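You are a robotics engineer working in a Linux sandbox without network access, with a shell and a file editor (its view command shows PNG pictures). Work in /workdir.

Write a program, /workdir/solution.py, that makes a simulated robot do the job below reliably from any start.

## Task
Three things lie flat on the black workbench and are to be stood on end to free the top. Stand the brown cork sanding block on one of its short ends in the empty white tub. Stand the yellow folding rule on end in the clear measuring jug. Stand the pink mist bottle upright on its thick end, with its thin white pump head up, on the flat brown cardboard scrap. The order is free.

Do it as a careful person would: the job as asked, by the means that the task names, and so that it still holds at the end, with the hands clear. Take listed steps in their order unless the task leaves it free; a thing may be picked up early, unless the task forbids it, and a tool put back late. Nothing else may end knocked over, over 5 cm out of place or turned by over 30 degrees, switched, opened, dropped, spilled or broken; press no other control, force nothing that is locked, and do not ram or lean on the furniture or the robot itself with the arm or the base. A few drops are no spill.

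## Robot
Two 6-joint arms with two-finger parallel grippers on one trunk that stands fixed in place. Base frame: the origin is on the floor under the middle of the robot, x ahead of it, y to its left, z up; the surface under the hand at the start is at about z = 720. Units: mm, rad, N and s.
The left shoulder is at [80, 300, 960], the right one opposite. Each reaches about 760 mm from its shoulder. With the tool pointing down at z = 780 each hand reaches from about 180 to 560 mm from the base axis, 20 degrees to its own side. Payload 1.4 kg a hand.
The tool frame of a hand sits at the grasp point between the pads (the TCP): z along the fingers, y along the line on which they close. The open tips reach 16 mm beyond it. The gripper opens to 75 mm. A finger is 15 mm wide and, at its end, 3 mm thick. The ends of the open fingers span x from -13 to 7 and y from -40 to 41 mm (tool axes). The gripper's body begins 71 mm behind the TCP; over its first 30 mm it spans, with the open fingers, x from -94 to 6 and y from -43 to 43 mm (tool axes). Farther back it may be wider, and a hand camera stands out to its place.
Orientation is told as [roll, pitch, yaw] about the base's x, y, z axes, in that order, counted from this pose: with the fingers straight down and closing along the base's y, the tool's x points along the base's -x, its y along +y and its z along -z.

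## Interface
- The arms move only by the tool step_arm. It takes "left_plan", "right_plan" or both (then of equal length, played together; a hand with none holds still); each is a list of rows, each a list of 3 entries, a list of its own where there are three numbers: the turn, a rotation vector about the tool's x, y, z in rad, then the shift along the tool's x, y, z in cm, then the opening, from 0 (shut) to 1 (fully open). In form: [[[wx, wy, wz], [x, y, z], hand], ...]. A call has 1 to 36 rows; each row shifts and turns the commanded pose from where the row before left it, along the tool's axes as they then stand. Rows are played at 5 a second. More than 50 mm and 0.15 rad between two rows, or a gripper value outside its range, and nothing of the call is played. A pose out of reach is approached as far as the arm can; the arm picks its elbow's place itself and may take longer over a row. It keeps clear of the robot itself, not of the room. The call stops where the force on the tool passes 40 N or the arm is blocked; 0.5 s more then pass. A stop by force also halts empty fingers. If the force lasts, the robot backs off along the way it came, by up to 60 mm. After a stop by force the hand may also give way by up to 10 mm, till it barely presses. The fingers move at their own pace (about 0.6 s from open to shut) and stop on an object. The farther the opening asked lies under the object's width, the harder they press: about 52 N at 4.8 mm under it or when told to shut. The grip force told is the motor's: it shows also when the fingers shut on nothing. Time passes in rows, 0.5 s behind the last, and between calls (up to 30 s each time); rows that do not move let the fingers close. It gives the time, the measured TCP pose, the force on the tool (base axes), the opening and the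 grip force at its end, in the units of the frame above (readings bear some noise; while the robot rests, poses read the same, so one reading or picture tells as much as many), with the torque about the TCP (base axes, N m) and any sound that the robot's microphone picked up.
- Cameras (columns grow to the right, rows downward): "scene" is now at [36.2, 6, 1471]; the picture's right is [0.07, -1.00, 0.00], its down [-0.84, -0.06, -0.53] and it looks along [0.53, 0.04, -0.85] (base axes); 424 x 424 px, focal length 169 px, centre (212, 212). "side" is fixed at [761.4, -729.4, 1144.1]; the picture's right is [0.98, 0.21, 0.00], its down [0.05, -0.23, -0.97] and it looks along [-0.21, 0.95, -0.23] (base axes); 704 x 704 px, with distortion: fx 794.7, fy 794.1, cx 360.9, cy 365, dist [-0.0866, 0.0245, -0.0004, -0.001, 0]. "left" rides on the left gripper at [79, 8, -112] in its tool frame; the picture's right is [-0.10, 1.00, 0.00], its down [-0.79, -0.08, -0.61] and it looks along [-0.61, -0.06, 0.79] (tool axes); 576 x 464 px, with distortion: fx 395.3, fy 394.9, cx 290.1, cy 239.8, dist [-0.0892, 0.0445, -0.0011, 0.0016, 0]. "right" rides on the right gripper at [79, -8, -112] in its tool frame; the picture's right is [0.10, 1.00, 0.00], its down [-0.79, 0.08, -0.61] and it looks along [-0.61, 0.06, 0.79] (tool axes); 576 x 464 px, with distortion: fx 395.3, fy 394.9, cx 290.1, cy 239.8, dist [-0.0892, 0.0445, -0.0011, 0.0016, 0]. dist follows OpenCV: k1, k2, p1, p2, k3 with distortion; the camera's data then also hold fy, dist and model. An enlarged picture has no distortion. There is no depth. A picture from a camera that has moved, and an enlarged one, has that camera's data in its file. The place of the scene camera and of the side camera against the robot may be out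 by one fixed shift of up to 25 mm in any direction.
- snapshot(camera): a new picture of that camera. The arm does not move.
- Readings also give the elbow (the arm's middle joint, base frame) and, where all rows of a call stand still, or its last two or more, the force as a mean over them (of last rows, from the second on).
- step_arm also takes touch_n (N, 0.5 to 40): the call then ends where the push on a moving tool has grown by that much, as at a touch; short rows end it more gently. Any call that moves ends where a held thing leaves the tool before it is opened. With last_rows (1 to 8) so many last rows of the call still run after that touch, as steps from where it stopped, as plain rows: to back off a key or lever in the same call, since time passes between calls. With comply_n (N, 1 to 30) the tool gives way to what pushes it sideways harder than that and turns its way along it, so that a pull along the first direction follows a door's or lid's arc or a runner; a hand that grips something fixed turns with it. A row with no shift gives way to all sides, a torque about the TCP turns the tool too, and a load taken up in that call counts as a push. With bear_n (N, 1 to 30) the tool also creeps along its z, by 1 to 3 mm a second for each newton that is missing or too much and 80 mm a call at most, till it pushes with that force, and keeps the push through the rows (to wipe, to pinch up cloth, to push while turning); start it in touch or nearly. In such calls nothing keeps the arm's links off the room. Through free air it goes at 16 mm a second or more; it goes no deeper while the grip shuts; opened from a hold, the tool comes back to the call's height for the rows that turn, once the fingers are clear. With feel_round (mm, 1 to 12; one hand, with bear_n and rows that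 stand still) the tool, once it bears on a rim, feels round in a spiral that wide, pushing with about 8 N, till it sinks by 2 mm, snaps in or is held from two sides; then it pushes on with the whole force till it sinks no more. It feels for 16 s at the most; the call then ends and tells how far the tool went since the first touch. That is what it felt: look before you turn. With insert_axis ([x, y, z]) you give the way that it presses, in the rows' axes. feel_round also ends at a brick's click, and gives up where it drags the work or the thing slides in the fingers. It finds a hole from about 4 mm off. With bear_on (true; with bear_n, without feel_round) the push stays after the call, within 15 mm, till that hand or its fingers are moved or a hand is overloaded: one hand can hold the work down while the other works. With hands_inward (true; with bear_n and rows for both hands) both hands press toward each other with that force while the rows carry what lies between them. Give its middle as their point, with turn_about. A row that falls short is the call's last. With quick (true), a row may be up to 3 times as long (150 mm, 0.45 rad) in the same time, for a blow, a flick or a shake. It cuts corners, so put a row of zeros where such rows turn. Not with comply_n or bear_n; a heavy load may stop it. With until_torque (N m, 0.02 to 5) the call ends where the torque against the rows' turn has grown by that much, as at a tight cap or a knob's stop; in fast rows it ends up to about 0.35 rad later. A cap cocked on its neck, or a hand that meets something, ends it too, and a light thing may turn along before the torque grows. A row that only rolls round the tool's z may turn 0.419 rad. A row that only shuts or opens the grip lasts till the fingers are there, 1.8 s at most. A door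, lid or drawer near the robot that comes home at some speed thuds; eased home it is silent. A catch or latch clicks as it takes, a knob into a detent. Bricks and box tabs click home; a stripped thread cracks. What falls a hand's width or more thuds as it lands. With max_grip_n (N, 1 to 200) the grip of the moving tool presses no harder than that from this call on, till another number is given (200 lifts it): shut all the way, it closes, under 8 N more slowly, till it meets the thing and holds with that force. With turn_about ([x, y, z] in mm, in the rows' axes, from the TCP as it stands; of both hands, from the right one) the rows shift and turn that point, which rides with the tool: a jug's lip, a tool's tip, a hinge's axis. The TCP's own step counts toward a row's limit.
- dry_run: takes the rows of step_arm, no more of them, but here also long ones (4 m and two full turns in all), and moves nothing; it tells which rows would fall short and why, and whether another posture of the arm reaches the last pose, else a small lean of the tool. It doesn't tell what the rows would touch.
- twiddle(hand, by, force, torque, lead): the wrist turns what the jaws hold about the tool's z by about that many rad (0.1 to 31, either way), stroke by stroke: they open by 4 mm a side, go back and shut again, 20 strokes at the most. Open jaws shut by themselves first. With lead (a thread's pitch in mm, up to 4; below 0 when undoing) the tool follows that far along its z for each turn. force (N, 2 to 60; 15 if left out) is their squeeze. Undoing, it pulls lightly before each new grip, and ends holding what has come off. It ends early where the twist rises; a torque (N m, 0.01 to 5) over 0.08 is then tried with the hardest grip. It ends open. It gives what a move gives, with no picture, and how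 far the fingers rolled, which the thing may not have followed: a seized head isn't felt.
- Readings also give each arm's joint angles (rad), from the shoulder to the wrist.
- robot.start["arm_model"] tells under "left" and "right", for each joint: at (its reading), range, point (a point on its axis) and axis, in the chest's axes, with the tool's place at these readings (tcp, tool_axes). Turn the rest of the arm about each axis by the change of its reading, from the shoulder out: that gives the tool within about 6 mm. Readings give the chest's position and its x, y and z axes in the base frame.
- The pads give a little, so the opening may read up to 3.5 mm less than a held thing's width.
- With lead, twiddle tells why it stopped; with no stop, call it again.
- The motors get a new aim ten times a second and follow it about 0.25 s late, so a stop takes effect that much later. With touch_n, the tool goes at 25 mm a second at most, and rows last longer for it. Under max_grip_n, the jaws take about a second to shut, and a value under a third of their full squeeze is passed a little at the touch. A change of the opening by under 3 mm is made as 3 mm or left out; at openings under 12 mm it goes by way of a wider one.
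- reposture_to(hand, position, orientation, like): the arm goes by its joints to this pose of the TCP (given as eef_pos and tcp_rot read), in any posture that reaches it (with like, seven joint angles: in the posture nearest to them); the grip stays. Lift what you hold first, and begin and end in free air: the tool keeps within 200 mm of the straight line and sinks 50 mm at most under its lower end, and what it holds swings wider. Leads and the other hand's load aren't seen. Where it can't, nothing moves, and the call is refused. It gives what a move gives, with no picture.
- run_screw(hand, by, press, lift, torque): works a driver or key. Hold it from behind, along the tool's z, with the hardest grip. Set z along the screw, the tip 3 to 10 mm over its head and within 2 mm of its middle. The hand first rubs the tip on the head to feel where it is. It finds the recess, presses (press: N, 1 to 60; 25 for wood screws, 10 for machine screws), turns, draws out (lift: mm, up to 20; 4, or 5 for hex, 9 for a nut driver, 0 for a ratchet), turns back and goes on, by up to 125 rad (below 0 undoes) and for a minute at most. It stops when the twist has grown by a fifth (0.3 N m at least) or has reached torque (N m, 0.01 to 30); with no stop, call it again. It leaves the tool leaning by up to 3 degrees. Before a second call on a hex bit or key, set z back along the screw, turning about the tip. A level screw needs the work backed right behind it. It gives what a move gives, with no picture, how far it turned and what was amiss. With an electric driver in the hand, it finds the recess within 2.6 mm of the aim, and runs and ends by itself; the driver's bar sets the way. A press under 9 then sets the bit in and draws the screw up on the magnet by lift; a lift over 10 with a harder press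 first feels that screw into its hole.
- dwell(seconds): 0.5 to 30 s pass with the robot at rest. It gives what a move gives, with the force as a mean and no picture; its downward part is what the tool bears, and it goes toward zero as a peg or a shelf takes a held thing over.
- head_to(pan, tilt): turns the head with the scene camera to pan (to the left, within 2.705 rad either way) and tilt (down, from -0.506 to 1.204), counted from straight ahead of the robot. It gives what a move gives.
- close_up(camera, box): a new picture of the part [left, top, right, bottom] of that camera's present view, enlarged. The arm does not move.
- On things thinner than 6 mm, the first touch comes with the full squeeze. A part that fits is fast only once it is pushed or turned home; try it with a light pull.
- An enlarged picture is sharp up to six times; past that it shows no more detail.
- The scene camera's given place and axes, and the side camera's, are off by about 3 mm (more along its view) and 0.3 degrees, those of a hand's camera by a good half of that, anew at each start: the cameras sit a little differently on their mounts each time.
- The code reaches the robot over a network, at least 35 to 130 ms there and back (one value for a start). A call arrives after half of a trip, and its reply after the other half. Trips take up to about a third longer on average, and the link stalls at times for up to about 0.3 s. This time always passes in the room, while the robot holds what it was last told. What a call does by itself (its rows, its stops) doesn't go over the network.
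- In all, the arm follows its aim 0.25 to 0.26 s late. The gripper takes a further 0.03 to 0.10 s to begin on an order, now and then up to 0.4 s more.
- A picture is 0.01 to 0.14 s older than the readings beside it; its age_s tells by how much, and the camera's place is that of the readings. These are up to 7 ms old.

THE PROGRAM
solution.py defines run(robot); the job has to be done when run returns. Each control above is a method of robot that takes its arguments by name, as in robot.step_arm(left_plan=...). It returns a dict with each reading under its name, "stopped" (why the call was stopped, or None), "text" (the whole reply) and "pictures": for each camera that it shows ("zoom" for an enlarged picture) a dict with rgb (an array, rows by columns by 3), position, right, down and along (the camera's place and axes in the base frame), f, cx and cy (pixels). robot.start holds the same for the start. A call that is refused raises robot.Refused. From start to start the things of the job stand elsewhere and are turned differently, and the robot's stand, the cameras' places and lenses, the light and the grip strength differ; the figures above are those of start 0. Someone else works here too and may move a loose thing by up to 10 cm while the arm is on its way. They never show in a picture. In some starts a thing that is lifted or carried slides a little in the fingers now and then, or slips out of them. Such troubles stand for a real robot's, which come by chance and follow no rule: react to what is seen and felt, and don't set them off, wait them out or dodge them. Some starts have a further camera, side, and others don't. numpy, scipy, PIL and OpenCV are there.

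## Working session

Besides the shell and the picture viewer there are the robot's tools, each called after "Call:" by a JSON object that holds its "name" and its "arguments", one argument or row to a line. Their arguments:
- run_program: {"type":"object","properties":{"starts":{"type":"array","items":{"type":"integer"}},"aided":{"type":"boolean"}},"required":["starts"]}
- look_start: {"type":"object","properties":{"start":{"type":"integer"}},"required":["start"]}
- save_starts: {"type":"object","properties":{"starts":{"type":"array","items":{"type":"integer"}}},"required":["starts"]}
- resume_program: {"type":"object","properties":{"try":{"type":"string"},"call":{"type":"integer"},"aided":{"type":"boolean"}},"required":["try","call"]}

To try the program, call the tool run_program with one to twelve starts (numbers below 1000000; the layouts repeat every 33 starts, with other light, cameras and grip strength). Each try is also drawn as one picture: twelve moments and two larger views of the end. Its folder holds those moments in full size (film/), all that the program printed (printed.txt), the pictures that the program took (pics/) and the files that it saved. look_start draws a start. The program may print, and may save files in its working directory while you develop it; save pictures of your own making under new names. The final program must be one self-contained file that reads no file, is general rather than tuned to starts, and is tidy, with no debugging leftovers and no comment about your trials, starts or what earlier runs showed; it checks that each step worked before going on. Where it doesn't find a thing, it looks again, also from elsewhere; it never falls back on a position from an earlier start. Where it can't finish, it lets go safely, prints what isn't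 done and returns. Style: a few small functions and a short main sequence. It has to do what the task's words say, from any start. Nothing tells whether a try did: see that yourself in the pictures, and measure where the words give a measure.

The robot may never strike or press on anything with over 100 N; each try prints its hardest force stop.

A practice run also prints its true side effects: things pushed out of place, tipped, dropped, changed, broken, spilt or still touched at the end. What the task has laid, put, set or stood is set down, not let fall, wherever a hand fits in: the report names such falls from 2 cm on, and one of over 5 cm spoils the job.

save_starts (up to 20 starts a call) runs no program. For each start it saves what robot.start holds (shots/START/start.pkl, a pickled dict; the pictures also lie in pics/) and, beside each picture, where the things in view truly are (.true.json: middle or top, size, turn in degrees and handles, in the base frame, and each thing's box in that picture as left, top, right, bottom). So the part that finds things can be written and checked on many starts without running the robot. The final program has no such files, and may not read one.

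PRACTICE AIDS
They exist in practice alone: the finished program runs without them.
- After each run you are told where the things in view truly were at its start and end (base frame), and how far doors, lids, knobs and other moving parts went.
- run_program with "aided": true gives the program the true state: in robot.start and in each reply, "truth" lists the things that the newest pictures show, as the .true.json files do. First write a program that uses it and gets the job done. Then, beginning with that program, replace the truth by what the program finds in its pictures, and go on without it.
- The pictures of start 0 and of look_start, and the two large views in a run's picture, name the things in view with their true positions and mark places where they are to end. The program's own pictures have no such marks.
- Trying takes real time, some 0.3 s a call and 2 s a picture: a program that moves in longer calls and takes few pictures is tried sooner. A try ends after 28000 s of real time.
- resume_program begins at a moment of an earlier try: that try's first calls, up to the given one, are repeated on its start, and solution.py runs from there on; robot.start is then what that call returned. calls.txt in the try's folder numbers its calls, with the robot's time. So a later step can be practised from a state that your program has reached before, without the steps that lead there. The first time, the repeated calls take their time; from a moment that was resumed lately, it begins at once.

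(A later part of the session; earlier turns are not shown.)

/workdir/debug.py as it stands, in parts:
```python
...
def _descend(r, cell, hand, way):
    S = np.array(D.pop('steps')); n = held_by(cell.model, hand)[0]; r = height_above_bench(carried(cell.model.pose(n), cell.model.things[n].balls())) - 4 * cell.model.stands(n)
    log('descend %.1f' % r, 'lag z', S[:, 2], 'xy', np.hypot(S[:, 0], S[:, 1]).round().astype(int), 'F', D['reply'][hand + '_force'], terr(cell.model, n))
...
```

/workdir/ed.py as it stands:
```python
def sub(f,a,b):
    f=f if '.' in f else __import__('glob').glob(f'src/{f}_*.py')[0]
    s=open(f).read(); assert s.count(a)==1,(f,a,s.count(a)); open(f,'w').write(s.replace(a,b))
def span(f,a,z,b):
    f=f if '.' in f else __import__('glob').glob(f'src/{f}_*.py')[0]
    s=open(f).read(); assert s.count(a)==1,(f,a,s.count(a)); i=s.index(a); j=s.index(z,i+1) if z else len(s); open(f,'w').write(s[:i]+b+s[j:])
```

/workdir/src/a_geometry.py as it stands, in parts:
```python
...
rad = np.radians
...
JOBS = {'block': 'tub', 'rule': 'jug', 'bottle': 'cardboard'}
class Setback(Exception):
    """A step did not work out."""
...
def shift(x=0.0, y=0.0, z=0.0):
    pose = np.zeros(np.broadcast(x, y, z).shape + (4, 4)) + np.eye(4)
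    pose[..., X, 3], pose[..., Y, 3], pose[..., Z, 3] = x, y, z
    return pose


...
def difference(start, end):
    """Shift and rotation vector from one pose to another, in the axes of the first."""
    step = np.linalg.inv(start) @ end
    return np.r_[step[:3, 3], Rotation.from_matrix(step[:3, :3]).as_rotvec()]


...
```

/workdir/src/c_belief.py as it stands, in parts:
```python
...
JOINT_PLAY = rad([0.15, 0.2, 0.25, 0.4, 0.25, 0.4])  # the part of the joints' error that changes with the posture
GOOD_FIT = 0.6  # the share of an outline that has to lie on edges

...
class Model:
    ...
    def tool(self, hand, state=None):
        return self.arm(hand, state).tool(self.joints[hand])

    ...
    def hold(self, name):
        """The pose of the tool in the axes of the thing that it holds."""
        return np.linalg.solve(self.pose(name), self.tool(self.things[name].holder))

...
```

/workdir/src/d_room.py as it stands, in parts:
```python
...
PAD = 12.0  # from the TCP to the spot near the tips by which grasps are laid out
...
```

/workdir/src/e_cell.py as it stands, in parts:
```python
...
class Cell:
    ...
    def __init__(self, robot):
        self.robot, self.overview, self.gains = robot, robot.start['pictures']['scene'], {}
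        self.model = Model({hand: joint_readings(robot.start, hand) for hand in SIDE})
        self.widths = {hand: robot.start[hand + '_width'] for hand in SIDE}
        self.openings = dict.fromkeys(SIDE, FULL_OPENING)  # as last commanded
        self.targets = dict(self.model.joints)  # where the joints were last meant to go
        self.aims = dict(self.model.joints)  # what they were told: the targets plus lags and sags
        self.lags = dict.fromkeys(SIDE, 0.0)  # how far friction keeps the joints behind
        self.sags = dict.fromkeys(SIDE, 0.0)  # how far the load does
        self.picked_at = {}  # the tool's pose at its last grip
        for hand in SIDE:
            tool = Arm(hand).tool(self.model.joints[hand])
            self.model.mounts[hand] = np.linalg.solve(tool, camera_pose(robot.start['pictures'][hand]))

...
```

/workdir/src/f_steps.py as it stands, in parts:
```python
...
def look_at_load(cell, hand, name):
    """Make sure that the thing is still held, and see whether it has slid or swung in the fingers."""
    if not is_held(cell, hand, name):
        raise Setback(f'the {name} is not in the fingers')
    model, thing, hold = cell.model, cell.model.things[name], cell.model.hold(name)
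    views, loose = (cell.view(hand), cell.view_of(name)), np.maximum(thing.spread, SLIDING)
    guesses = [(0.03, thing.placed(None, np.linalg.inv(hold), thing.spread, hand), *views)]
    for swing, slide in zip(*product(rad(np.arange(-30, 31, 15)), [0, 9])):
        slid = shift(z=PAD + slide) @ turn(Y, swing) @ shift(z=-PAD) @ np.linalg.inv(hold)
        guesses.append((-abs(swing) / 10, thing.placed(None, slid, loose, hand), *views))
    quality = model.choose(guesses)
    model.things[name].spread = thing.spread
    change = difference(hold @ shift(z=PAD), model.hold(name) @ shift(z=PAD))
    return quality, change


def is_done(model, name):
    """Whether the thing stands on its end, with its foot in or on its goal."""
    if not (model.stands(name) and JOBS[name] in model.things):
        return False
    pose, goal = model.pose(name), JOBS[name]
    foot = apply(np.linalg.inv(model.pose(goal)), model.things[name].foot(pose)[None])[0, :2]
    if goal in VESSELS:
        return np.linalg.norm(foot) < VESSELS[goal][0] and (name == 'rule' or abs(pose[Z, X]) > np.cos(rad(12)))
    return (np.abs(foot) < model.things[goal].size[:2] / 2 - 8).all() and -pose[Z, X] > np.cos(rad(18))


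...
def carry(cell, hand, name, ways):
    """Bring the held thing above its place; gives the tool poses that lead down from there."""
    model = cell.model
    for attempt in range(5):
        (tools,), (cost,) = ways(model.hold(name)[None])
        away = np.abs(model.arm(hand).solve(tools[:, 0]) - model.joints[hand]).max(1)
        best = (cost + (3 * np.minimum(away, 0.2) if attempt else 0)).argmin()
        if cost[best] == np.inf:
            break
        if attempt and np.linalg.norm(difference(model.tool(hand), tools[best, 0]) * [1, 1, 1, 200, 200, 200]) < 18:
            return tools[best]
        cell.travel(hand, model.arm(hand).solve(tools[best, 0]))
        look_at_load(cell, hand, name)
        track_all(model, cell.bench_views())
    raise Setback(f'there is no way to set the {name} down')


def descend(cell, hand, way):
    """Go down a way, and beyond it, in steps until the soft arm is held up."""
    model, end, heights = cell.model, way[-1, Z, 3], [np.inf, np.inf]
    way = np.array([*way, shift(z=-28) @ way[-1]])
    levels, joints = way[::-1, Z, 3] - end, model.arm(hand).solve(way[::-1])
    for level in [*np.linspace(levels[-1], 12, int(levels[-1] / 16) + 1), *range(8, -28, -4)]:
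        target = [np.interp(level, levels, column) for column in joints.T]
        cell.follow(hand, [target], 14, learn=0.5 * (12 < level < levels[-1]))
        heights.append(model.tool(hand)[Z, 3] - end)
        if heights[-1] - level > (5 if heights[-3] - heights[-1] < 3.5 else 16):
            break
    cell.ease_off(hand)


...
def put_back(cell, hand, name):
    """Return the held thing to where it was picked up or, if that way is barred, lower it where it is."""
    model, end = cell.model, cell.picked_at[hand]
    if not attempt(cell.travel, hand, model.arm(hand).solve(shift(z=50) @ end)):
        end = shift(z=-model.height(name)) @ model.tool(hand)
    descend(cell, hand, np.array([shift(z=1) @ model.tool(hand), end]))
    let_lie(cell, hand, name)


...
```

```bash
cd /workdir && cat src/d_room.py debug.py ed.py an.py lg.py t_load.py build.sh; ls runs
```

```text
# ---------------------------------------------------------------- free space

MAP_X, MAP_Y, MAP_STEP = (150, 950), (-700, 800), 5
LOW_CLUTTER = BENCH + 55
STAND_EDGE, STAND_TOP = 165.0, 900.0
NEAR_ZONE = 330.0  # nearer than this, what looks tall is the floor in front of the bench


def map_clutter(model, views):
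    """Maps of the distance to low and to tall clutter: all that is bright or coloured and no known thing."""
    x, y, z = np.meshgrid(np.arange(*MAP_X, MAP_STEP), np.arange(*MAP_Y, MAP_STEP), BENCH + np.arange(15, 216, 10),
                          indexing='ij')
    filled = np.full(x.shape, np.nan)
    for view in views:
        stuff = ((view.rgb.max(-1) > 115) | (np.ptp(view.rgb, axis=-1) > 28)).astype(np.float32)
        hidden = model.hidden(view) > 0
        stuff = cv2.morphologyEx(np.where(hidden, 0, stuff), cv2.MORPH_OPEN, np.ones((4, 4)))
        stuff = cv2.morphologyEx(stuff, cv2.MORPH_CLOSE, np.ones((5, 5)))
        stuff[hidden] = np.nan
        filled = np.fmax(filled, sample(stuff, view.project(model.camera(view), np.stack([x, y, z], -1))))
    low = filled[..., 0] > 0.5
    columns = low & ~(filled < 0.5).any(-1) & ((filled > 0.5).sum(-1) >= 18) & (x[..., 0] > NEAR_ZONE)
    count, patches = cv2.connectedComponents(low.astype(np.uint8))
    tall = (np.bincount(patches[columns], minlength=count) >= 4)[patches]
    return [distance_transform_edt(~cells) * MAP_STEP for cells in (low, tall)]


def clearance(model, balls, skip=()):
    """The least gap between each group of balls and the robot's stand, the clutter and the things."""
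    points = balls[..., :3]
    cell = (points[..., :2] - [MAP_X[0], MAP_Y[0]]) / MAP_STEP
    row, column = np.moveaxis(np.clip(cell.round().astype(int), 0, np.array(model.clutter[0].shape) - 1), -1, 0)
    gap = np.minimum(np.hypot(model.clutter[0][row, column], np.maximum(points[..., Z] - LOW_CLUTTER, 0)),
                     model.clutter[1][row, column])
    gap = np.minimum(gap, np.hypot(np.maximum(points[..., X] - STAND_EDGE, 0), np.maximum(points[..., Z] - STAND_TOP, 0)))
    for name in set(model.things) - set(skip):
        thing, pose = model.things[name], model.pose(name)
        near = np.abs(points - pose[:3, 3]).max(-1) < thing.size.max() / 2 + 90
        gap[near] = np.minimum(gap[near], thing.distance((points[near] - pose[:3, 3]) @ pose[:3, :3]))
    return (gap - balls[..., 3]).min(-1)


def height_above_bench(balls):
    return (balls[..., Z] - balls[..., 3]).min(-1) - BENCH


# ---------------------------------------------------------------- planning

COMFORT = rad([10, 10, 37, 12, 25, 12])  # the distance from the joints' limits that counts as ample
AVERSION = np.array([1, 1, 3.5, 1, 1, 1])  # the cost at a limit: a straight elbow makes the arm hard to steer
PAD = 12.0  # from the TCP to the spot near the tips by which grasps are laid out
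BACK_OFF = 45.0
RAISE = rad([0, 8, 0, 0, 0, 0])
DETOUR = 1.2  # the cost of laying a thing down on the way
INSETS = {'block': (20, 16, 12), 'rule': (36, 28, 20), 'bottle': (36, 27, 18)}  # of a grasp from the top end
# To save reach, a thing may come to its goal this much nearer to the robot, leaning by these degrees, or this high.
LEEWAY = {'block': ([0, 6], [0, 8], [0, 5, 10]), 'rule': ([0, 8, 16, 24], [0, 8, 16], [0]), 'bottle': ([5, 11], [0], [0])}
Plan = namedtuple('Plan', 'cost hand hold direct')


def strain(margin, least, ample):
    """Nothing for an ample margin, 1 for the least one, and infinite below that."""
    return np.where(margin < least, np.inf, np.clip((ample - margin) / (ample - least), 0, None) ** 2)


def opening_for(thing):
    return min(FULL_OPENING, thing.size[Y] + 30)


def arm_cost(model, hand, name, joints):
    """The cost of each run of postures at a thing, by nearness to the joints' limits and to obstacles."""
    cost = strain(np.minimum(joints - LOWEST, HIGHEST - joints), 0, COMFORT).max(-2) @ AVERSION
    able = np.isfinite(cost)
    parts = model.arm(hand).parts(joints[able], opening_for(model.things[name]))
    fingers, body = np.concatenate(parts[:2], -2), np.concatenate(parts[2:], -2)
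    finger_gap = np.minimum(clearance(model, fingers, [name]), 3 * height_above_bench(fingers))
    body_gap = np.minimum(clearance(model, body, [name]), height_above_bench(body))
    cost[able] += strain(finger_gap.min(-1), 0, 12) + strain(body_gap.min(-1), 4, 30)
    return cost


def grasps(thing, direct):
    """Tool poses in a thing's axes and their costs.  Direct grasps are near the top end; the others may lean."""
    length, width, height = thing.size
    if direct:
        flip, pitch, inset = product([0] if thing.name == 'bottle' else [0, np.pi], rad(np.arange(-10, 51, 5)),
                                     INSETS[thing.name])
        along, roll = inset - length / 2, 0 * flip
        cost = 0.75 * (inset / max(inset) - 1) ** 2 + 0.2 * ((pitch - rad(15)) / rad(30)) ** 2
    else:
        flip, pitch, along, roll = product([0, np.pi], rad(np.arange(-50, 51, 5)),
                                           np.linspace(-1, 1, 5) * (length / 2 - 22), rad(np.arange(-25, 26, 5)))
        cost = 0.3 * (along / 100) ** 2 + 0.3 * (pitch / rad(45)) ** 2 + (roll / rad(24)) ** 2
    aim = turn(X, roll) @ turn(Y, -pitch) @ turn(X, np.pi) @ shift(z=-PAD)
    opening = opening_for(thing)
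    drop = -BENCH - height_above_bench(carried(aim, np.vstack(finger_balls(opening))))
    level = np.maximum(drop + 5 - height / 2, height / 2 - 24)
    bite = height / 2 - level + drop - np.abs(np.sin(roll)) * (opening + width) / 2  # of the upper finger
    holds = turn(Z, flip) @ shift(along, 0, level) @ aim
    camera = carried(holds, HAND_CAMERA)
    return holds, cost + strain(bite, 5, 16) + strain((thing.distance(camera[..., :3]) - camera[..., 3]).min(-1), 5, 20)


def pick_cost(model, hand, name, tools):
    joints = model.arm(hand).solve(np.stack([tools, shift(z=25) @ tools, tools @ shift(z=-BACK_OFF)], -3))
    return arm_cost(model, hand, name, np.concatenate([joints, joints[..., -1:, :] + RAISE], -2))


def withdrawn(tool):
    return shift(z=22) @ tool @ shift(z=-BACK_OFF)


def ways_to_stand(model, hand, name, holds):
    """For each hold, runs of tool poses from above the goal down to it, and their costs."""
    thing, goal, arm = model.things[name], JOBS[name], model.arm(hand)
    centre, share = model.pose(goal)[:2, 3], np.linspace(1, 0, 5)
    swing, nearer, lean, drop = (values[:, None] for values in product(rad(np.arange(-50, 51, 10)), *LEEWAY[name]))
    rise = drop + share * (model.things[goal].size[Z] + 18 - drop)
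    lean = rad(lean) * np.maximum(share, name == 'block')  # the block rocks upright when it is let go
    feet = (shift(*centre, FLOOR) @ turn(Z, np.arctan2(*(centre - arm.shoulder[:2])[::-1])) @ shift(-nearer, 0, rise)
            @ turn(Z, swing) @ turn(Y, -lean))
    upright = shift(z=thing.size[X] / 2) @ turn(Y, np.sign(holds[:, X, X]) * np.pi / 2)
    upright = turn(Z, -np.arctan2((upright @ holds)[:, Y, Z], (upright @ holds)[:, X, Z])) @ upright
    poses = feet @ upright[:, None, None]
    tools = poses @ holds[:, None, None]
    cost = arm_cost(model, hand, name, arm.solve(np.concatenate([tools, withdrawn(tools[:, :, -1:])], 2)))
    able = np.isfinite(cost)
    cost[able] += strain(clearance(model, carried(poses[able], thing.balls()), [name, 'cardboard']).min(-1), 3, 16)
    return tools, cost + (0.1 * (swing / rad(40)) ** 2 + 0.01 * nearer + 0.04 * drop)[:, 0] + lean @ [0.7, 0, 0, 0, 3]


def handy_spots(model, name, direct_grasps):
    """Free places to lay a thing, each with the cost of standing it up from there."""
    thing = model.things[name]
    x, y, yaw = product(np.arange(300, 561, 40), np.arange(-200, 441, 40), rad(np.arange(0, 360, 15)))
    spots = shift(x, y, BENCH + thing.size[Z] / 2) @ turn(Z, yaw)
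    balls = carried(spots, thing.balls())
    crowding = strain(np.minimum(clearance(model, balls, [name]), balls[..., X].min(-1) - 230), 12, 40)
    spots, crowding = spots[np.isfinite(crowding)], crowding[np.isfinite(crowding)]
    onward = np.full(len(spots), 20.0)
    for cost, hand, hold, _ in sorted(direct_grasps, key=lambda plan: plan.cost)[:24:2]:
        onward = np.minimum(onward, cost + pick_cost(model, hand, name, spots @ hold))
    return spots, crowding + onward


def ways_to_lay(model, hand, name, holds, spots):
    """For each hold, runs of tool poses from above a free place down to it, and their costs."""
    places, cost = spots
    best = np.argsort(cost + 1e-4 * np.linalg.norm(places[:, :3, 3] - model.pose(name)[:3, 3], axis=1))[:250]
    tools = places[best] @ holds[:, None]
    return shift(z=np.array([30.0, 15.0, 0.0])) @ tools[:, :, None], cost[best] + pick_cost(model, hand, name, tools)


def direct_grasps(model, name):
    """Plans for all the grasps from which the thing can be stood at its goal, costed without the pick."""
    holds, cost = grasps(model.things[name], True)
    return [Plan(total, hand, hold, True) for hand in SIDE
            for total, hold in zip(cost + ways_to_stand(model, hand, name, holds)[1].min(1), holds) if total < np.inf]


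def plan_pick(model, name):
    """The best way to pick a thing up: to stand it at once, or else to lay it somewhere handier."""
    pose, direct = model.pose(name), direct_grasps(model, name)
    if not direct:
        raise Setback(f'there is no room to reach the {JOBS[name]}')
    plans = [plan._replace(cost=plan.cost + pick_cost(model, plan.hand, name, pose @ plan.hold[None])[0])
             for plan in direct]
    if min(plan.cost for plan in plans) > min(plan.cost for plan in direct) + DETOUR:
        spots = handy_spots(model, name, direct)
        holds, awkward = grasps(model.things[name], False)
        for hand in SIDE:
            cost = awkward + pick_cost(model, hand, name, pose @ holds)
            best = np.argsort(cost)[:20]
            total = DETOUR + cost[best] + ways_to_lay(model, hand, name, holds[best], spots)[1].min(1, initial=np.inf)
            plans.append(Plan(total.min(), hand, holds[best[total.argmin()]], False))
    plan = min(plans, key=lambda plan: plan.cost)
    if plan.cost == np.inf:
        raise Setback(f'no hand can get at the {name}')
    return plan


def held_by(model, hand):
    return [name for name, thing in model.things.items() if thing.holder == hand]


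def route(model, hand, end, opening):
    """Joint values that lead to the end clear of everything, by way of another posture if need be."""
    start, arm = model.joints[hand], model.arm(hand)
    held = held_by(model, hand)

    def gaps(joints):
        loads = [carried(arm.tool(joints) @ np.linalg.inv(model.hold(name)), model.things[name].balls()) for name in held]
        balls = np.concatenate(arm.parts(joints, opening) + loads, -2)
        return np.minimum(clearance(model, balls, held), height_above_bench(balls))

    random = np.random.default_rng(0)
    vias = start + (end - start) * random.uniform(0, 1, (400, 1))
    vias += (random.normal(size=(400, 6)) * rad([12, 12, 15, 20, 10, 15]) + 2 * RAISE) * random.uniform(0, 1.6, (400, 1))
    vias = np.vstack([(start + end) / 2, np.clip(vias, LOWEST + COMFORT / 2, HIGHEST - COMFORT / 2)])
    paths = np.concatenate([np.linspace(start, vias, 14, axis=1), np.linspace(vias, end, 14, axis=1)], 1)
    gap = gaps(paths)
    from_ends = [np.abs(paths - joints).max(-1) for joints in (start, end)]
    wanted = np.minimum(np.minimum(gap[0, 0] + 120 * from_ends[0], gap[0, -1] + 120 * from_ends[1]), 50)
    cost = (np.maximum(wanted - gap, 0).max(1) / 10) ** 2 + np.linalg.norm(np.diff(paths, axis=1), axis=-1).sum(1)
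    best = cost.argmin()
    if gap[best].min() < min(4, gap[0, 0] - 2, gap[0, -1] - 2):
        raise Setback(f'the {hand} arm has no free way')
    return [vias[best], end] if best else [end]




# ======== development only
import functools, pickle, time, traceback, sys
np.set_printoptions(suppress=True, linewidth=200, precision=1)
TN = {'block':'sanding block','tub':'small tub','rule':'folding rule','jug':'measuring jug','bottle':'mist bottle','cardboard':'cardboard scrap'}
D = {'truth': {}, 'n': 0, 'pics': 0, 'views': [], 'moves': []}
LOG = open('log.txt', 'w')
def log(*a): print('[%d p%d]' % (D['n'], D['pics']), *a, file=LOG, flush=True)
def wrap(owner, fname, after=None, before=None):
    f = owner[fname] if isinstance(owner, dict) else getattr(owner, fname)
    @functools.wraps(f)
    def g(*a, **k):
        if before: before(*a, **k)
        r = f(*a, **k)
        if after: after(r, *a, **k)
        return r
    if isinstance(owner, dict): owner[fname] = g
    else: setattr(owner, fname, g)
def terr(m, n):
    t = D['truth'].get(TN[n])
    if not t or n not in m.things: return ''
    P = m.pose(n); c = P[:3, 3] + {'jug': 15, 'bottle': -2}.get(n, 0) * P[:3, 0]
    return 'err %s tilt %s/%.0f' % (c - t['centre'], t.get('tilt'), np.degrees(np.arcsin(min(1, abs(P[2, 0])))))
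def _note(reply, *a, **k):
    D['n'] += 1; self = D['cell']
    if 'left_force' in reply: D['reply'] = reply
    if reply.get('pictures'): D['pics'] += 1
    for t in reply.get('truth') or []:
        old = D['truth'].get(t['name'])
        if old and np.abs(np.array(old['centre']) - t['centre']).max() > 4 and not any(TN[n] == t['name'] and th.holder for n, th in self.model.things.items()) and t['name'] not in ('pump head', 'mist button', 'lid', 'wood chip'):
            log('TRUTH', t['name'], old['centre'], '->', t['centre'], t.get('yaw'), t.get('tilt'))
        D['truth'][t['name']] = t
    txt = reply.get('text', '')
    for line in txt.split('\n'):
        if 'sound' in line or 'heard' in line: log('SOUND', line)
wrap(Cell, '__init__', lambda r, self, robot: D.update(cell=self))
class Spy:
    def __init__(self, robot): self.robot = robot
    def __getattr__(self, name):
        f = getattr(self.robot, name)
        if name in ('start', 'Refused'): return f
        def g(**k):
            r = f(**k); _note(r)
            if name == 'step_arm':
                c = D['cell']; m = c.model
                held = {n: (copy.deepcopy(t.rest), m.belief[n].copy()) for n, t in m.things.items() if t.holder}
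                D['moves'].append((k, {a: b for a, b in r.items() if a not in ('pictures', 'truth')}, {h: m.arm(h).offset.copy() for h in SIDE}, held, {t['name']: t for t in r.get('truth') or [] if t['name'] in TN.values()}))
                if r['stopped']: log('STOPPED', r['stopped'])
            return r
        return g
def _view(v, self, *a, **k):
    D['views'].append((D['n'], v.camera, v.picture, dict(v.joints), dict(v.openings), copy.deepcopy(self.model.things), copy.deepcopy(self.model.belief), dict(self.gains), dict(D['truth']), dict(self.model.home), dict(self.model.mounts)))
wrap(Cell, 'view', _view)
def _fit(r, self, view, name, *a, **k):
    if self.things[name].holder or self.stands(name) or (not r and self.quality) or self is not D['cell'].model and D['pics'] > 6: log('fit' if self is D['cell'].model else '  try', view.camera, name, 'ok' if r else 'NO', 'q%.2f s%.0f' % (self.quality, self.surprise), terr(self, name), self.belief[name] * [1, 1, 1, 57, 57, 57] if self.things[name].holder else 'rolled' * self.things[name].rolled)
wrap(Model, 'fit', _fit)
def _track(r, self, view, name, *a, **k):
    if r == 'moved' or (view.camera != 'scene' and not a): log('track', view.camera, name, r, 'q%.2f s%.0f' % (self.quality, self.surprise), terr(self, name))
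wrap(Model, 'track', _track)
def _plan(p, m, n):
    H = p.hold; log('PLAN', n, p.hand, 'direct' if p.direct else 'fetch', 'a%d b%d u%d c%.2f' % (round(np.degrees(np.arcsin(H[0, 2] * np.sign(H[0, 0])))), round(np.degrees(np.arcsin(H[2, 1]))), H[0, 3], p.cost), m.pose(n)[:2, 3])
wrap(globals(), 'plan_pick', _plan)
wrap(Cell, 'glide', lambda r, self, hand, *a, **k: log('glide', hand, 'miss', r[:3], 'F', D['reply'][hand + '_force']))
def _follow(r, self, hand, path, *a, **k):
    if sys._getframe(2).f_code.co_name == 'descend': D.setdefault('steps', []).append((self.model.tool(hand) - self.model.arm(hand).tool(np.array(path[-1])))[:3, 3])
wrap(Cell, 'follow', _follow)
def _descend(r, cell, hand, way):
    S = np.array(D.pop('steps')); n = held_by(cell.model, hand)[0]; r = height_above_bench(carried(cell.model.pose(n), cell.model.things[n].balls())) - 4 * cell.model.stands(n)
    log('descend %.1f' % r, 'lag z', S[:, 2], 'xy', np.hypot(S[:, 0], S[:, 1]).round().astype(int), 'F', D['reply'][hand + '_force'], terr(cell.model, n))
wrap(globals(), 'descend', _descend)
wrap(globals(), 'find', lambda r, c, v, n: log('find', n, r, terr(c.model, n)) if (not r or D['pics'] > 6) else None)
wrap(globals(), 'find_slit', lambda r, *a: log('slit %.1f' % r))
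wrap(globals(), 'look_around', lambda r, c, h: log('calib', h, np.degrees(c.model.belief[h]), np.degrees(np.sqrt(np.diag(c.model.belief.prior([h])[2]))), terr(c.model, 'block')))
wrap(Model, 'take_up', lambda r, self, n, h, w, s: log('grip', n, 'width', w))
wrap(globals(), 'carry', lambda w, c, h, n, ways: log('carry end', w[-1][:3, 3], 'q', np.degrees(c.model.arm(h).solve(w[-1])).round(), 'fix', w[0][:3, 3] - c.model.tool(h)[:3, 3]))
wrap(Setback, '__init__', lambda r, self, msg: log('SETBACK', msg))
VERBOSE = True
_run = run
def run(robot):
    try: _run(Spy(robot))
    except Exception: traceback.print_exc(file=sys.stdout)
    log('END', {n: (t['centre'], t.get('tilt')) for n, t in D['truth'].items() if n in TN.values()})
    pickle.dump(({a: b for a, b in robot.start.items() if a != 'pictures'}, D['moves']), open('moves.pkl', 'wb'))
    pickle.dump([v[:5] + ({n: t.__dict__ for n, t in v[5].items()}, v[6].__dict__) + v[7:] for v in D['views']], open('views.pkl', 'wb'))
def sub(f,a,b):
    f=f if '.' in f else __import__('glob').glob(f'src/{f}_*.py')[0]
    s=open(f).read(); assert s.count(a)==1,(f,a,s.count(a)); open(f,'w').write(s.replace(a,b))
def span(f,a,z,b):
    f=f if '.' in f else __import__('glob').glob(f'src/{f}_*.py')[0]
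    s=open(f).read(); assert s.count(a)==1,(f,a,s.count(a)); i=s.index(a); j=s.index(z,i+1) if z else len(s); open(f,'w').write(s[:i]+b+s[j:])
# anomalies only
import sys,re,glob,numpy as np
for f in sorted(sum((glob.glob(f'runs/{a}*/log.txt') for a in sys.argv[1:]),[])):
    print('==',f.split('/')[1],end=' '); miss=[]; out=[]; plans=''
    for l in open(f):
        l=re.sub(r' +',' ',l.rstrip()).replace('[ ','[')
        num=lambda k:np.array([float(v) for v in re.search(k+r' \[(.*?)\]',l).group(1).split()]) if k+' [' in l else np.zeros(3)
        if ' glide ' in l: miss.append(num('miss')[1]); continue
        if ' PLAN ' in l:
            w=l.split(); plans+=' %s:%s%s%s'%(w[3][:2],w[4][0],'*'*(w[5]=='fetch'),w[9][1:4]); continue
        if ' try ' in l or 'slit' in l or 'calib' in l or 'carry end' in l or 'END' in l: continue
        if ' track ' in l and ' seen ' in l and np.abs(num('err')).max()<7: continue
        if ' fit ' in l and (np.abs(num('err')).max()<8 or 'jug' in l and np.abs(num('err')).max()<32): continue
        if ' grip ' in l:
            if max(map(abs,miss[-3:]))<4.5: continue
            l+=' ymiss %s'%miss[-4:]
        if 'descend' in l:
            z=float(l.split()[3]); e=num('err')
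            if abs(z-e[2])<3 and np.abs(e).max()<8: continue
            l=re.sub(r' xy .* F \[.*?\]','',l)
        out.append(l[:150])
    print(plans); [print('   ',l) for l in out]
# condensed log
import sys,re,glob
for f in sorted(sum((glob.glob(f'runs/{a}*/log.txt') for a in sys.argv[1:]),[])):
    print('=====',f.split('/')[1]); miss=[]
    for l in open(f):
        l=re.sub(r' +',' ',l.rstrip()).replace('[ ','[')
        if ' glide ' in l: miss.append(float(re.search(r'miss \[(.*?)\]',l).group(1).split()[1])); continue
        if ' try ' in l or 'slit' in l or 'calib' in l or 'carry end' in l: continue
        if ' track ' in l and ' seen ' in l and float(re.search(r'q([\d.]+)',l).group(1))>0.7: continue
        if ' fit ' in l and ' ok ' in l: continue
        if ' grip ' in l: l+=' ymiss %s'%miss[-4:]
        if 'descend' in l: l=re.sub(r' xy .* F \[.*?\]','',l)
        if 'END' in l: l=l.replace('sanding ','').replace('small ','').replace('folding ','').replace('measuring ','').replace('mist ','').replace(' scrap','').replace('.0','').replace("'",'')
        print(l)
from dv import *
import os
exec(os.environ.get('PATCH',''))
class Fake:
    def __init__(s,m,v1,v2): s.model=m; s.v=(v1,v2); s.openings={h:0 for h in SIDE}; s.widths=v1.openings
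    def view(s,h): return s.v[0]
    def view_of(s,n): return s.v[1]
def tilt(m,n):
    return np.degrees(np.arcsin(min(1,abs(m.pose(n)[2,0]))))
tot=0; Q=[]; ts=[]
for run in sorted(sum((glob.glob(f'runs/{a}*') for a in sys.argv[1:]),[])):
    try: V=load(run[5:])
    except Exception: continue
    for i in range(len(V)-1):
        held=[(n,d['holder']) for n,d in V[i][5].items() if d['holder']]
        if not held or V[i][1]!=held[0][1] or V[i+1][1]!='scene': continue
        n,h=held[0]; m,v1,T=state(V[i]); _,v2,T=state(V[i+1]); t0=time.time(); before=m.pose(n).copy(); hb=m.hold(n)
        try: q,ch=look_at_load(Fake(m,v1,v2),h,n); ok=q>0.8; Q.append((n,q))
        except Setback as e: ok=False; q=-1; ch=np.zeros(6)
        ts.append(time.time()-t0); tot+=1
        t=T.get(TN[n]); tt=t.get('tilt',0); tt=abs(90-tt) if n=='bottle' else tt; tt=90-abs(90-tt); tt=tt if not m.things[n].rolled else tilt(m,n)
        e=m.pose(n)[:3,3]-t['centre']; sw=np.degrees(difference(hb,m.hold(n))[4])
        if not ok or (abs(tt-tilt(m,n))>4.5 and not(n=='rule' and tt>9 and tt<30)) or np.abs(e).max()>9 or abs(sw)>5 or np.linalg.norm(ch[:3])>5: print(run[5:],i+1,n,'q%.2f'%q,ch[:3],'swing %.0f'%sw,terr(m,T,n),flush=True)
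print(tot,np.mean(ts))
for n in JOBS: print(n,np.percentile([q for k,q in Q if k==n],[5,10,25,50])*100)
#!/bin/bash
cd /workdir; cat src/*.py > solution.py; [ "$1" = final ] || cat debug.py >> solution.py; python -c "import ast;ast.parse(open('solution.py').read())"; wc -l solution.py
003_start0
004_start0
005_start23
005_start4
006_start34
006_start39
006_start41
006_start43
006_start50
006_start51
006_start52
006_start54
006_start62
006_start64
007_start32
008_start32
009_start32
010_start32
010_start5
010_start9
011_start13
011_start17
011_start18
011_start20
011_start21
011_start22
011_start30
011_start6
012_start17
012_start5
012_start6
012_start9
013_start100
013_start103
014_start13
014_start18
014_start20
014_start21
014_start22
014_start30
015_start106
015_start107
015_start108
015_start13
015_start18
015_start30
016_start109
016_start110
016_start111
016_start112
016_start113
016_start63
017_start114
017_start115
017_start116
017_start117
017_start118
017_start119
017_start120
017_start121
018_start114
018_start122
018_start131
019_start129
019_start132
019_start134
019_start135
019_start137
019_start138
019_start145
019_start178
```

```bash
cd /workdir && timeout 560 python t_load.py 017 019 2>&1 | tail -40; cat dv.py; cat runs/019_start129/log.txt | grep -v ' try ' | grep -v glide | cut -c1-200 | head -80
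```

```text
017_start114 57 rule q0.97 [-6.5  0.2 -3.3] swing -1 err [ 3.8  0.4 -3. ] tilt 87/87
017_start115 60 rule q0.91 [-2.7  0.1 -4.3] swing -2 err [ 1.2 -0.1 -1.6] tilt 3/1
017_start116 23 block q0.64 [ -1.1  -0.7 -10.5] swing -7 err [ 6.8 -1.5  6. ] tilt 3/4
017_start116 66 rule q0.97 [-0.9  0.  10.2] swing 1 err [-2.   0.4  9. ] tilt 2/1
017_start116 82 rule q0.98 [-9.5 -0.1 -0.9] swing -2 err [ 5.5 -0.2 -0.9] tilt 95/85
017_start117 60 rule q0.95 [-2.3  0.1 -1.1] swing 5 err [ 0.5 -3.2  1.2] tilt 8/7
017_start118 29 block q0.75 [-1.  -1.  -1.6] swing -1 err [ 0.4  1.2 -0.9] tilt 3/1
017_start119 85 rule q0.97 [-5.3 -0.  -3.2] swing 3 err [ 2.5 -1.7  3.5] tilt 101/81
017_start120 89 bottle q0.93 [ 0.1 -0.1  0.4] swing 0 err [-9.1  6.  10.5] tilt 2/89
019_start129 44 block q0.63 [-6.1  0.9 -8.6] swing 41 err [8.5 0.5 6.5] tilt 129/42
019_start129 48 block q0.61 [-6.2  0.9 -8.9] swing 41 err [8.8 1.4 7.8] tilt 129/42
019_start129 52 block q0.61 [-6.3  0.8 -9. ] swing 41 err [8.9 1.9 7.8] tilt 129/42
019_start129 65 block q0.97 [-5.7 -0.1 -1.9] swing 1 err [ 3.8 -0.5 -0.8] tilt 98/83
019_start137 23 block q0.95 [-0.2 -0.2 -6.9] swing 30 err [-0.5 -1.2 -1.3] tilt 29/29
019_start137 59 rule q0.97 [-1.   0.3 -0.2] swing -6 err [-1.5 -2.1  1.3] tilt 7/6
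019_start137 113 bottle q0.79 [-1.7 -0.6 -4. ] swing 7 err [-4.1  2.3  5.4] tilt 10/83
019_start138 56 rule q0.97 [-4.1  0.3 -4.1] swing -1 err [ 4.2 -1.2 -1.8] tilt 96/84
019_start145 46 block q0.99 [0.2 0.2 0. ] swing -1 err [ 4.7  7.8 10.8] tilt 94/83
019_start145 66 rule q0.94 [ 0.2 -0.  -0.1] swing 1 err [ 0.2 -4.9  5.3] tilt 6/1
019_start178 71 rule q0.98 [ 2.3  0.3 -0.3] swing 1 err [1.5 2.2 1.3] tilt 172/2
019_start178 89 rule q0.97 [-8.4  0.3 -5.4] swing 4 err [ 6.5  1.2 -3.9] tilt 78/78
173 2.0728455540761783
block [69.2 88.1 93.6 97.6]
rule [94.6 94.9 96.1 97.5]
bottle [89.3 89.8 91.3 92.7]
import sys,time,pickle,glob
exec(''.join(open(f).read() for f in sorted(glob.glob('src/[a-f]_*.py'))))
np.set_printoptions(suppress=True,linewidth=200,precision=1)
TN={'block':'sanding block','tub':'small tub','rule':'folding rule','jug':'measuring jug','bottle':'mist bottle','cardboard':'cardboard scrap'}
def load(run):
    return pickle.load(open(glob.glob(f'runs/{run}/views.pkl')[0],'rb'))
def state(rec):
    n,cam,pic,J,O,things,bel,gains,T,home,mounts=rec; m=Model(home); m.joints=dict(J); m.belief.__dict__.update(copy.deepcopy(bel)); m.mounts=dict(mounts)
    for k,d in things.items():
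        t=Thing(k,d['rolled']); t.__dict__.update({a:copy.deepcopy(b) for a,b in d.items() if a in('anchor','rest','spread','holder')}); m.things[k]=t
    return m,View(cam,pic,gains[cam],J,O),T
def terr(m,T,n):
    t=T.get(TN[n])
    if not t or n not in m.things: return ''
    P=m.pose(n); c=P[:3,3]+{'jug':15,'bottle':-2}.get(n,0)*P[:3,0]
    return 'err %s tilt %s/%.0f'%(c-t['centre'],t.get('tilt'),np.degrees(np.arcsin(min(1,abs(P[2,0])))))
def draw(m,v,im=None,col=(0,255,0)):
    im=v.picture['rgb'].copy() if im is None else im
    for n,t in m.things.items():
        uv=v.project(m.camera(v),apply(m.pose(n),t.corners)); uv=uv[np.isfinite(uv).all(1)]
        if len(uv)>3: cv2.polylines(im,[cv2.convexHull(((np.clip(uv,-9999,9999)-0.5)*16).astype(np.int32))],True,col,1,cv2.LINE_AA,4)
    return im
def sheet(ims,cols=3,size=(480,400)):
    out=[]
    for im in ims:
        k=min(size[0]/im.shape[1],size[1]/im.shape[0]); im=cv2.resize(im,None,fx=k,fy=k,interpolation=cv2.INTER_AREA)
        out.append(np.pad(im,((0,size[1]-im.shape[0]),(0,size[0]-im.shape[1]),(0,0))))
    cols=min(cols,len(out))
    while len(out)%cols: out.append(0*out[0])
    cv2.imwrite('m.png',np.vstack([np.hstack(out[k:k+cols]) for k in range(0,len(out),cols)])[:,:,::-1])
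if __name__=='__main__':
    ims=[]
    for a in sys.argv[1:]:
        if '_' in a: V=load(a); continue
        m,v,T=state(V[int(a)-1])
        if v.camera!='scene' and v.camera not in m.mounts: im=v.picture['rgb'].copy()
        else:
            im=draw(m,v); h=m.hidden(v,NAMES)
            cv2.drawContours(im,cv2.findContours(h.astype(np.uint8),cv2.RETR_LIST,cv2.CHAIN_APPROX_SIMPLE)[0],-1,(255,0,0),1)
        cv2.putText(im,a,(5,20),0,0.7,(255,255,255),2); ims.append(im)
    sheet(ims)
[2 p1] slit 0.4
[6 p2] slit 1.1
[20 p11] calib left [-0.2  0.   0.2  3.8  0.4 -2.2] [0.5 0.4 0.6 0.8 0.4 0.7] err [-0.1  1.  -0. ] tilt 0/0
[29 p17] calib right [ 0.2  0.2 -0.1 -1.9 -0.5  1.7] [0.4 0.4 0.6 0.8 0.3 0.7] err [-0.3  2.  -0.1] tilt 0/0
[29 p17] PLAN block left fetch a-20 b0 u20 c3.10 [583.7  77. ]
[33 p20] fit scene cardboard NO q0.44 s0 err [-0.7  1.4 -0. ] tilt 0/0 
[33 p20] fit scene cardboard NO q0.44 s0 err [-0.7  1.4 -0. ] tilt 0/0 
[33 p20] track left block seen q0.99 s4 err [ 0.8  0.3 -0.2] tilt 0/0
[35 p21] track left block seen q0.94 s4 err [ 1.7 -1.  -0.2] tilt 0/0
[41 p22] grip block width 61.2
[56 p32] carry end [334.8 -60.4 740.8] q [-53.  47.  90.  18. -10.  22.] fix [-0.9  1.4 -0.8]
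[62 p32] descend 5.2 lag z [-1.3  0.8  0.4  1.5  5.2] xy [1 2 1 1 1] F [0.9, -1.3, 2.6] err [-3.  -3.7  4.5] tilt 1/0
[69 p36] PLAN block right direct a20 b0 u-47 c1.77 [343.3 -77. ]
[73 p39] track right block seen q0.99 s7 err [0.8 0.2 0. ] tilt 0/0
[75 p40] track right block seen q1.00 s0 err [ 0.9  0.2 -0. ] tilt 0/0
[82 p41] grip block width 61.0
[91 p47] carry end [748.3 -85.  833.7] q [ 20.  15.  38.  -9. -12.  -0.] fix [ 1.6 -2.9  2.7]
[96 p47] descend 85.7 lag z [ 2.3  3.6  4.7 16.7] xy [1 1 1 4] F [-4.2, -0.6, 2.1] err [-29.9  -1.3  -5.7] tilt 133/79
[102 p51] carry end [748.2 -85.  833.6] q [ 20.  15.  39.  -9. -12.  -0.] fix [0.6 0.6 8.3]
[107 p51] descend 85.7 lag z [-2.8  5.4  4.8 17.3] xy [1 1 1 3] F [0.4, -0.1, 1.4] err [-30.2  -0.5  -5.5] tilt 133/80
[113 p55] carry end [748.1 -85.  833.6] q [ 20.  15.  39. -10. -12.  -0.] fix [1.3 1.  8.2]
[119 p55] descend 80.0 lag z [-7.3  3.4  2.6 15.3 26.8] xy [1 1 0 3 7] F [-5.4, -2.0, 1.9] err [-29.7   1.3  -7.2] tilt 135/78
[120 p55] TRUTH small tub [779.0, -79.0, 777.0] -> [772.0, -77.0, 770.0] -2.0 0
[120 p55] SETBACK the block does not come to rest
[130 p55] descend 6.2 lag z [-0.5 10.7 13.1  1.   1.4  2.7  6.5] xy [1 6 6 2 3 3 3] F [0.1, -1.1, 8.0] err [ 1.9 -7.8  8.2] tilt 1/2
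[135 p57] fit scene tub NO q0.43 s0 err [-3.  -5.2  0. ] tilt 0/0 
[135 p57] fit scene tub NO q0.43 s0 err [-3.  -5.2  0. ] tilt 0/0 
[135 p57] PLAN block right direct a20 b0 u-47 c1.93 [338.9 -62.8]
[139 p60] track right block seen q1.00 s3 err [ 0.6  1.2 -0. ] tilt 0/0
[141 p61] track right block seen q0.98 s0 err [ 0.7  1.2 -0. ] tilt 0/0
[147 p62] grip block width 61.0
[156 p68] carry end [746.6 -81.1 840. ] q [ 20.  16.  38.  -8. -12.   1.] fix [-3.  -4.5 14.1]
[171 p68] descend 1.4 lag z [-9.6  2.1  1.1 -0.3 -0.6  1.5 -0.5 -0.7  0.4  0.8 -2.7 -0.7  2.5  6.6] xy [1 0 1 1 1 1 1 1 1 1 1 1 2 2] F [-4.1, -1.1, 2.4] err [ 3.7 -0.4  0. ] tilt 100/81
[174 p70] TRUTH sanding block [761.0, -78.0, 782.0] -> [770.0, -77.0, 779.0] -173.0 90
[180 p73] fit scene block ok q1.00 s1 err [ 5.5  0.2 -0.3] tilt 90/84 
[180 p73] PLAN rule left fetch a25 b10 u-52 c1.72 [677.7 346.9]
[185 p76] track left rule seen q0.99 s1 err [ 2.1 -0.3 -0. ] tilt 0/0
[187 p77] track left rule seen q0.99 s3 err [ 1.6 -0.6  0. ] tilt 0/0
[194 p78] grip rule width 16.6
[203 p84] carry end [500.7 478.9 744.2] q [ 37.  37.  77.  41. -24. -97.] fix [-3.8  1.5 -1. ]
[211 p84] descend 0.5 lag z [-0.8 -0.6 -0.1 -1.1  1.1  4.1  7.9] xy [1 2 2 2 1 1 2] F [-1.8, -2.5, 0.7] err [-0.   1.1  0.6] tilt 0/0
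[219 p89] fit scene block ok q1.00 s1 err [ 5.2  0.3 -0.4] tilt 90/84 
[219 p89] PLAN rule left direct a15 b0 u-84 c0.11 [542.5 441.7]
[223 p92] track left rule seen q0.99 s1 err [1. 1. 0.] tilt 0/0
[225 p93] track left rule seen q1.00 s1 err [0.7 1.2 0. ] tilt 0/0
[231 p94] grip rule width 16.6
[240 p100] carry end [756.2 131.3 926.6] q [-14.  34.  48.  -1.  -1.   2.] fix [-12.9   0.9   3.6]
[256 p100] descend 3.0 lag z [-4.7  1.  -1.4 -0.5 -2.4 -0.7 -1.9 -2.9 -0.6  0.6  0.5  2.6  1.1  4.2  6.6] xy [1 1 1 1 1 1 0 1 1 0 1 2 1 2 3] F [-6.4, 1.2, -0.6] err [ 0.6 -1.1  2.7] tilt 92/89
[265 p105] fit scene block ok q1.00 s1 err [ 5.   0.3 -0.5] tilt 90/83 
[266 p106] fit scene rule ok q0.84 s0 err [ 0.8 -0.4  0.5] tilt 90/90 
[266 p106] PLAN bottle left fetch a-5 b0 u1 c1.47 [450.8  -1.4]
[271 p109] track left bottle seen q1.00 s4 err [0.7 0.4 0.1] tilt 90/0
[273 p110] track left bottle seen q1.00 s3 err [0.7 0.2 0.1] tilt 90/0
[282 p111] grip bottle width 34.2
[283 p111] STOPPED stopped in row 7 (left hand): the held thing left the tool; the commanded pose is now the measured one
[283 p111] SETBACK the left arm did not get through (stopped in row 7 (left hand): the held thing left the tool; the commanded pose is now the measured one)
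[290 p114] fit scene block ok q1.00 s0 err [ 4.9 -0.3 -0.5] tilt 90/83 
[291 p115] fit scene rule ok q0.82 s0 err [ 0.7 -0.9  0.5] tilt 90/90 
[292 p116] find bottle True err [ 0.9 -0.2 -0. ] tilt 90/0
[292 p116] PLAN bottle left fetch a-5 b0 u16 c1.47 [452.   -3.2]
[297 p119] track left bottle seen q0.99 s3 err [ 0.9 -0.6  0.1] tilt 90/0
[299 p120] track left bottle seen q1.00 s2 err [ 0.8 -0.7  0.1] tilt 90/0
[307 p121] grip bottle width 34.4
[316 p127] carry end [365.9  26.3 738.3] q [-41.  46.  85.  45.   8. -84.] fix [-1.2  3.1 -3.4]
[324 p127] descend 2.0 lag z [-1.1  0.4  0.4  1.5  2.   5.6  9.4] xy [1 2 1 1 1 1 1] F [0.2, -0.2, 1.6] err [-1.  -0.4  1.1] tilt 89/0
[332 p132] fit scene block ok q1.00 s0 err [ 4.9 -0.6 -0.6] tilt 90/83 
[333 p133] fit scene rule ok q0.82 s0 err [ 0.7 -1.2  0.5] tilt 90/90 
[333 p133] PLAN bottle left direct a30 b0 u-22 c0.26 [380.7  38.8]
[337 p136] track left bottle seen q0.94 s1 err [1.2 0.2 0. ] tilt 90/0
[339 p137] track left bottle seen q0.90 s1 err [1.1 0.3 0. ] tilt 90/0
[346 p138] grip bottle width 34.4
[355 p144] carry end [503.5 310.9 799. ] q [-14.  57. 110.  -3.  52. -45.] fix [2.  2.7 0.9]
[362 p144] descend 1.6 lag z [-2.8 -1.2 -0.7 -0.8  1.5  5. ] xy [2 1 1 1 1 2] F [0.7, -0.6, 0.3] err [-0.4  0.5  1.9] tilt 1/89
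[371 p149] fit scene block ok q1.00 s0 err [ 4.9 -0.5 -0.6] tilt 90/83 
[372 p150] fit scene rule ok q0.82 s0 err [ 0.5 -1.1  0.5] tilt 90/90 
[373 p151] fit scene bottle ok q0.91 s0 err [ 1.2 -0.3  0. ] tilt 0/90 
[373 p151] END {'sanding block': ([769.0, -78.0, 779.0], 90), 'small tub': ([771.0, -77.0, 770.0], 0), 'folding rule': ([765.0, 129.0, 841.0], 90), 'measuring jug': ([785.0, 121.0, 792.0], 0), 'mist b
```

```bash
cd /workdir && python - <<'E'
from ed import *
sub('f','''    """Make sure that the thing is still held, and see whether it has slid or swung in the fingers."""''','''    """Make sure that the thing is still held, and follow how it has slid or swung in the fingers."""''')
span('f','    change = difference(hold @ shift(z=PAD)','\n\n\ndef is_done','''    swung = abs(difference(hold, model.hold(name))[3 + Y])
    if (quality < SURE_FIT or swung > rad(15)) and cell.regrips[name] < 3:
        cell.regrips[name] += 1
        raise Setback(f'the {name} has shifted in the fingers')''')
sub('c','''GOOD_FIT = 0.6  # the share of an outline that has to lie on edges''','''GOOD_FIT, SURE_FIT = 0.6, 0.7  # the share of an outline that has to lie on edges''')
sub('e','''        self.picked_at = {}  # the tool's pose at its last grip
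''','''        self.picked_at = {}  # the tool's pose at its last grip
        self.regrips = dict.fromkeys(JOBS, 0)  # how often a doubtful hold was given up
''')
sub('f','''def descend(cell, hand, way):
    """Go down a way, and beyond it, in steps until the soft arm is held up."""''','''def descend(cell, hand, way, most_lag=16):
    """Go down a way, and beyond it, in steps until the soft arm is held up."""''')
sub('f','< 3.5 else 16):','< 3.5 else most_lag):')
sub('f','''    descend(cell, hand, np.array([shift(z=1) @ model.tool(hand), end]))''','''    descend(cell, hand, np.array([shift(z=1) @ model.tool(hand), end]), most_lag=36)''')
sub('f','''    for attempt in range(5):
''','''    for moves in range(5):
''')
sub('f','''0.2) if attempt else 0))''','''0.2) if moves else 0))''')
sub('f','''        if attempt and np.linalg''','''        if moves and np.linalg''')
sub('debug.py','def _descend(r, cell, hand, way):','def _descend(r, cell, hand, way, **k):')
E
./build.sh; cp -r src old/src_v2c
```

```text
1332 solution.py
```

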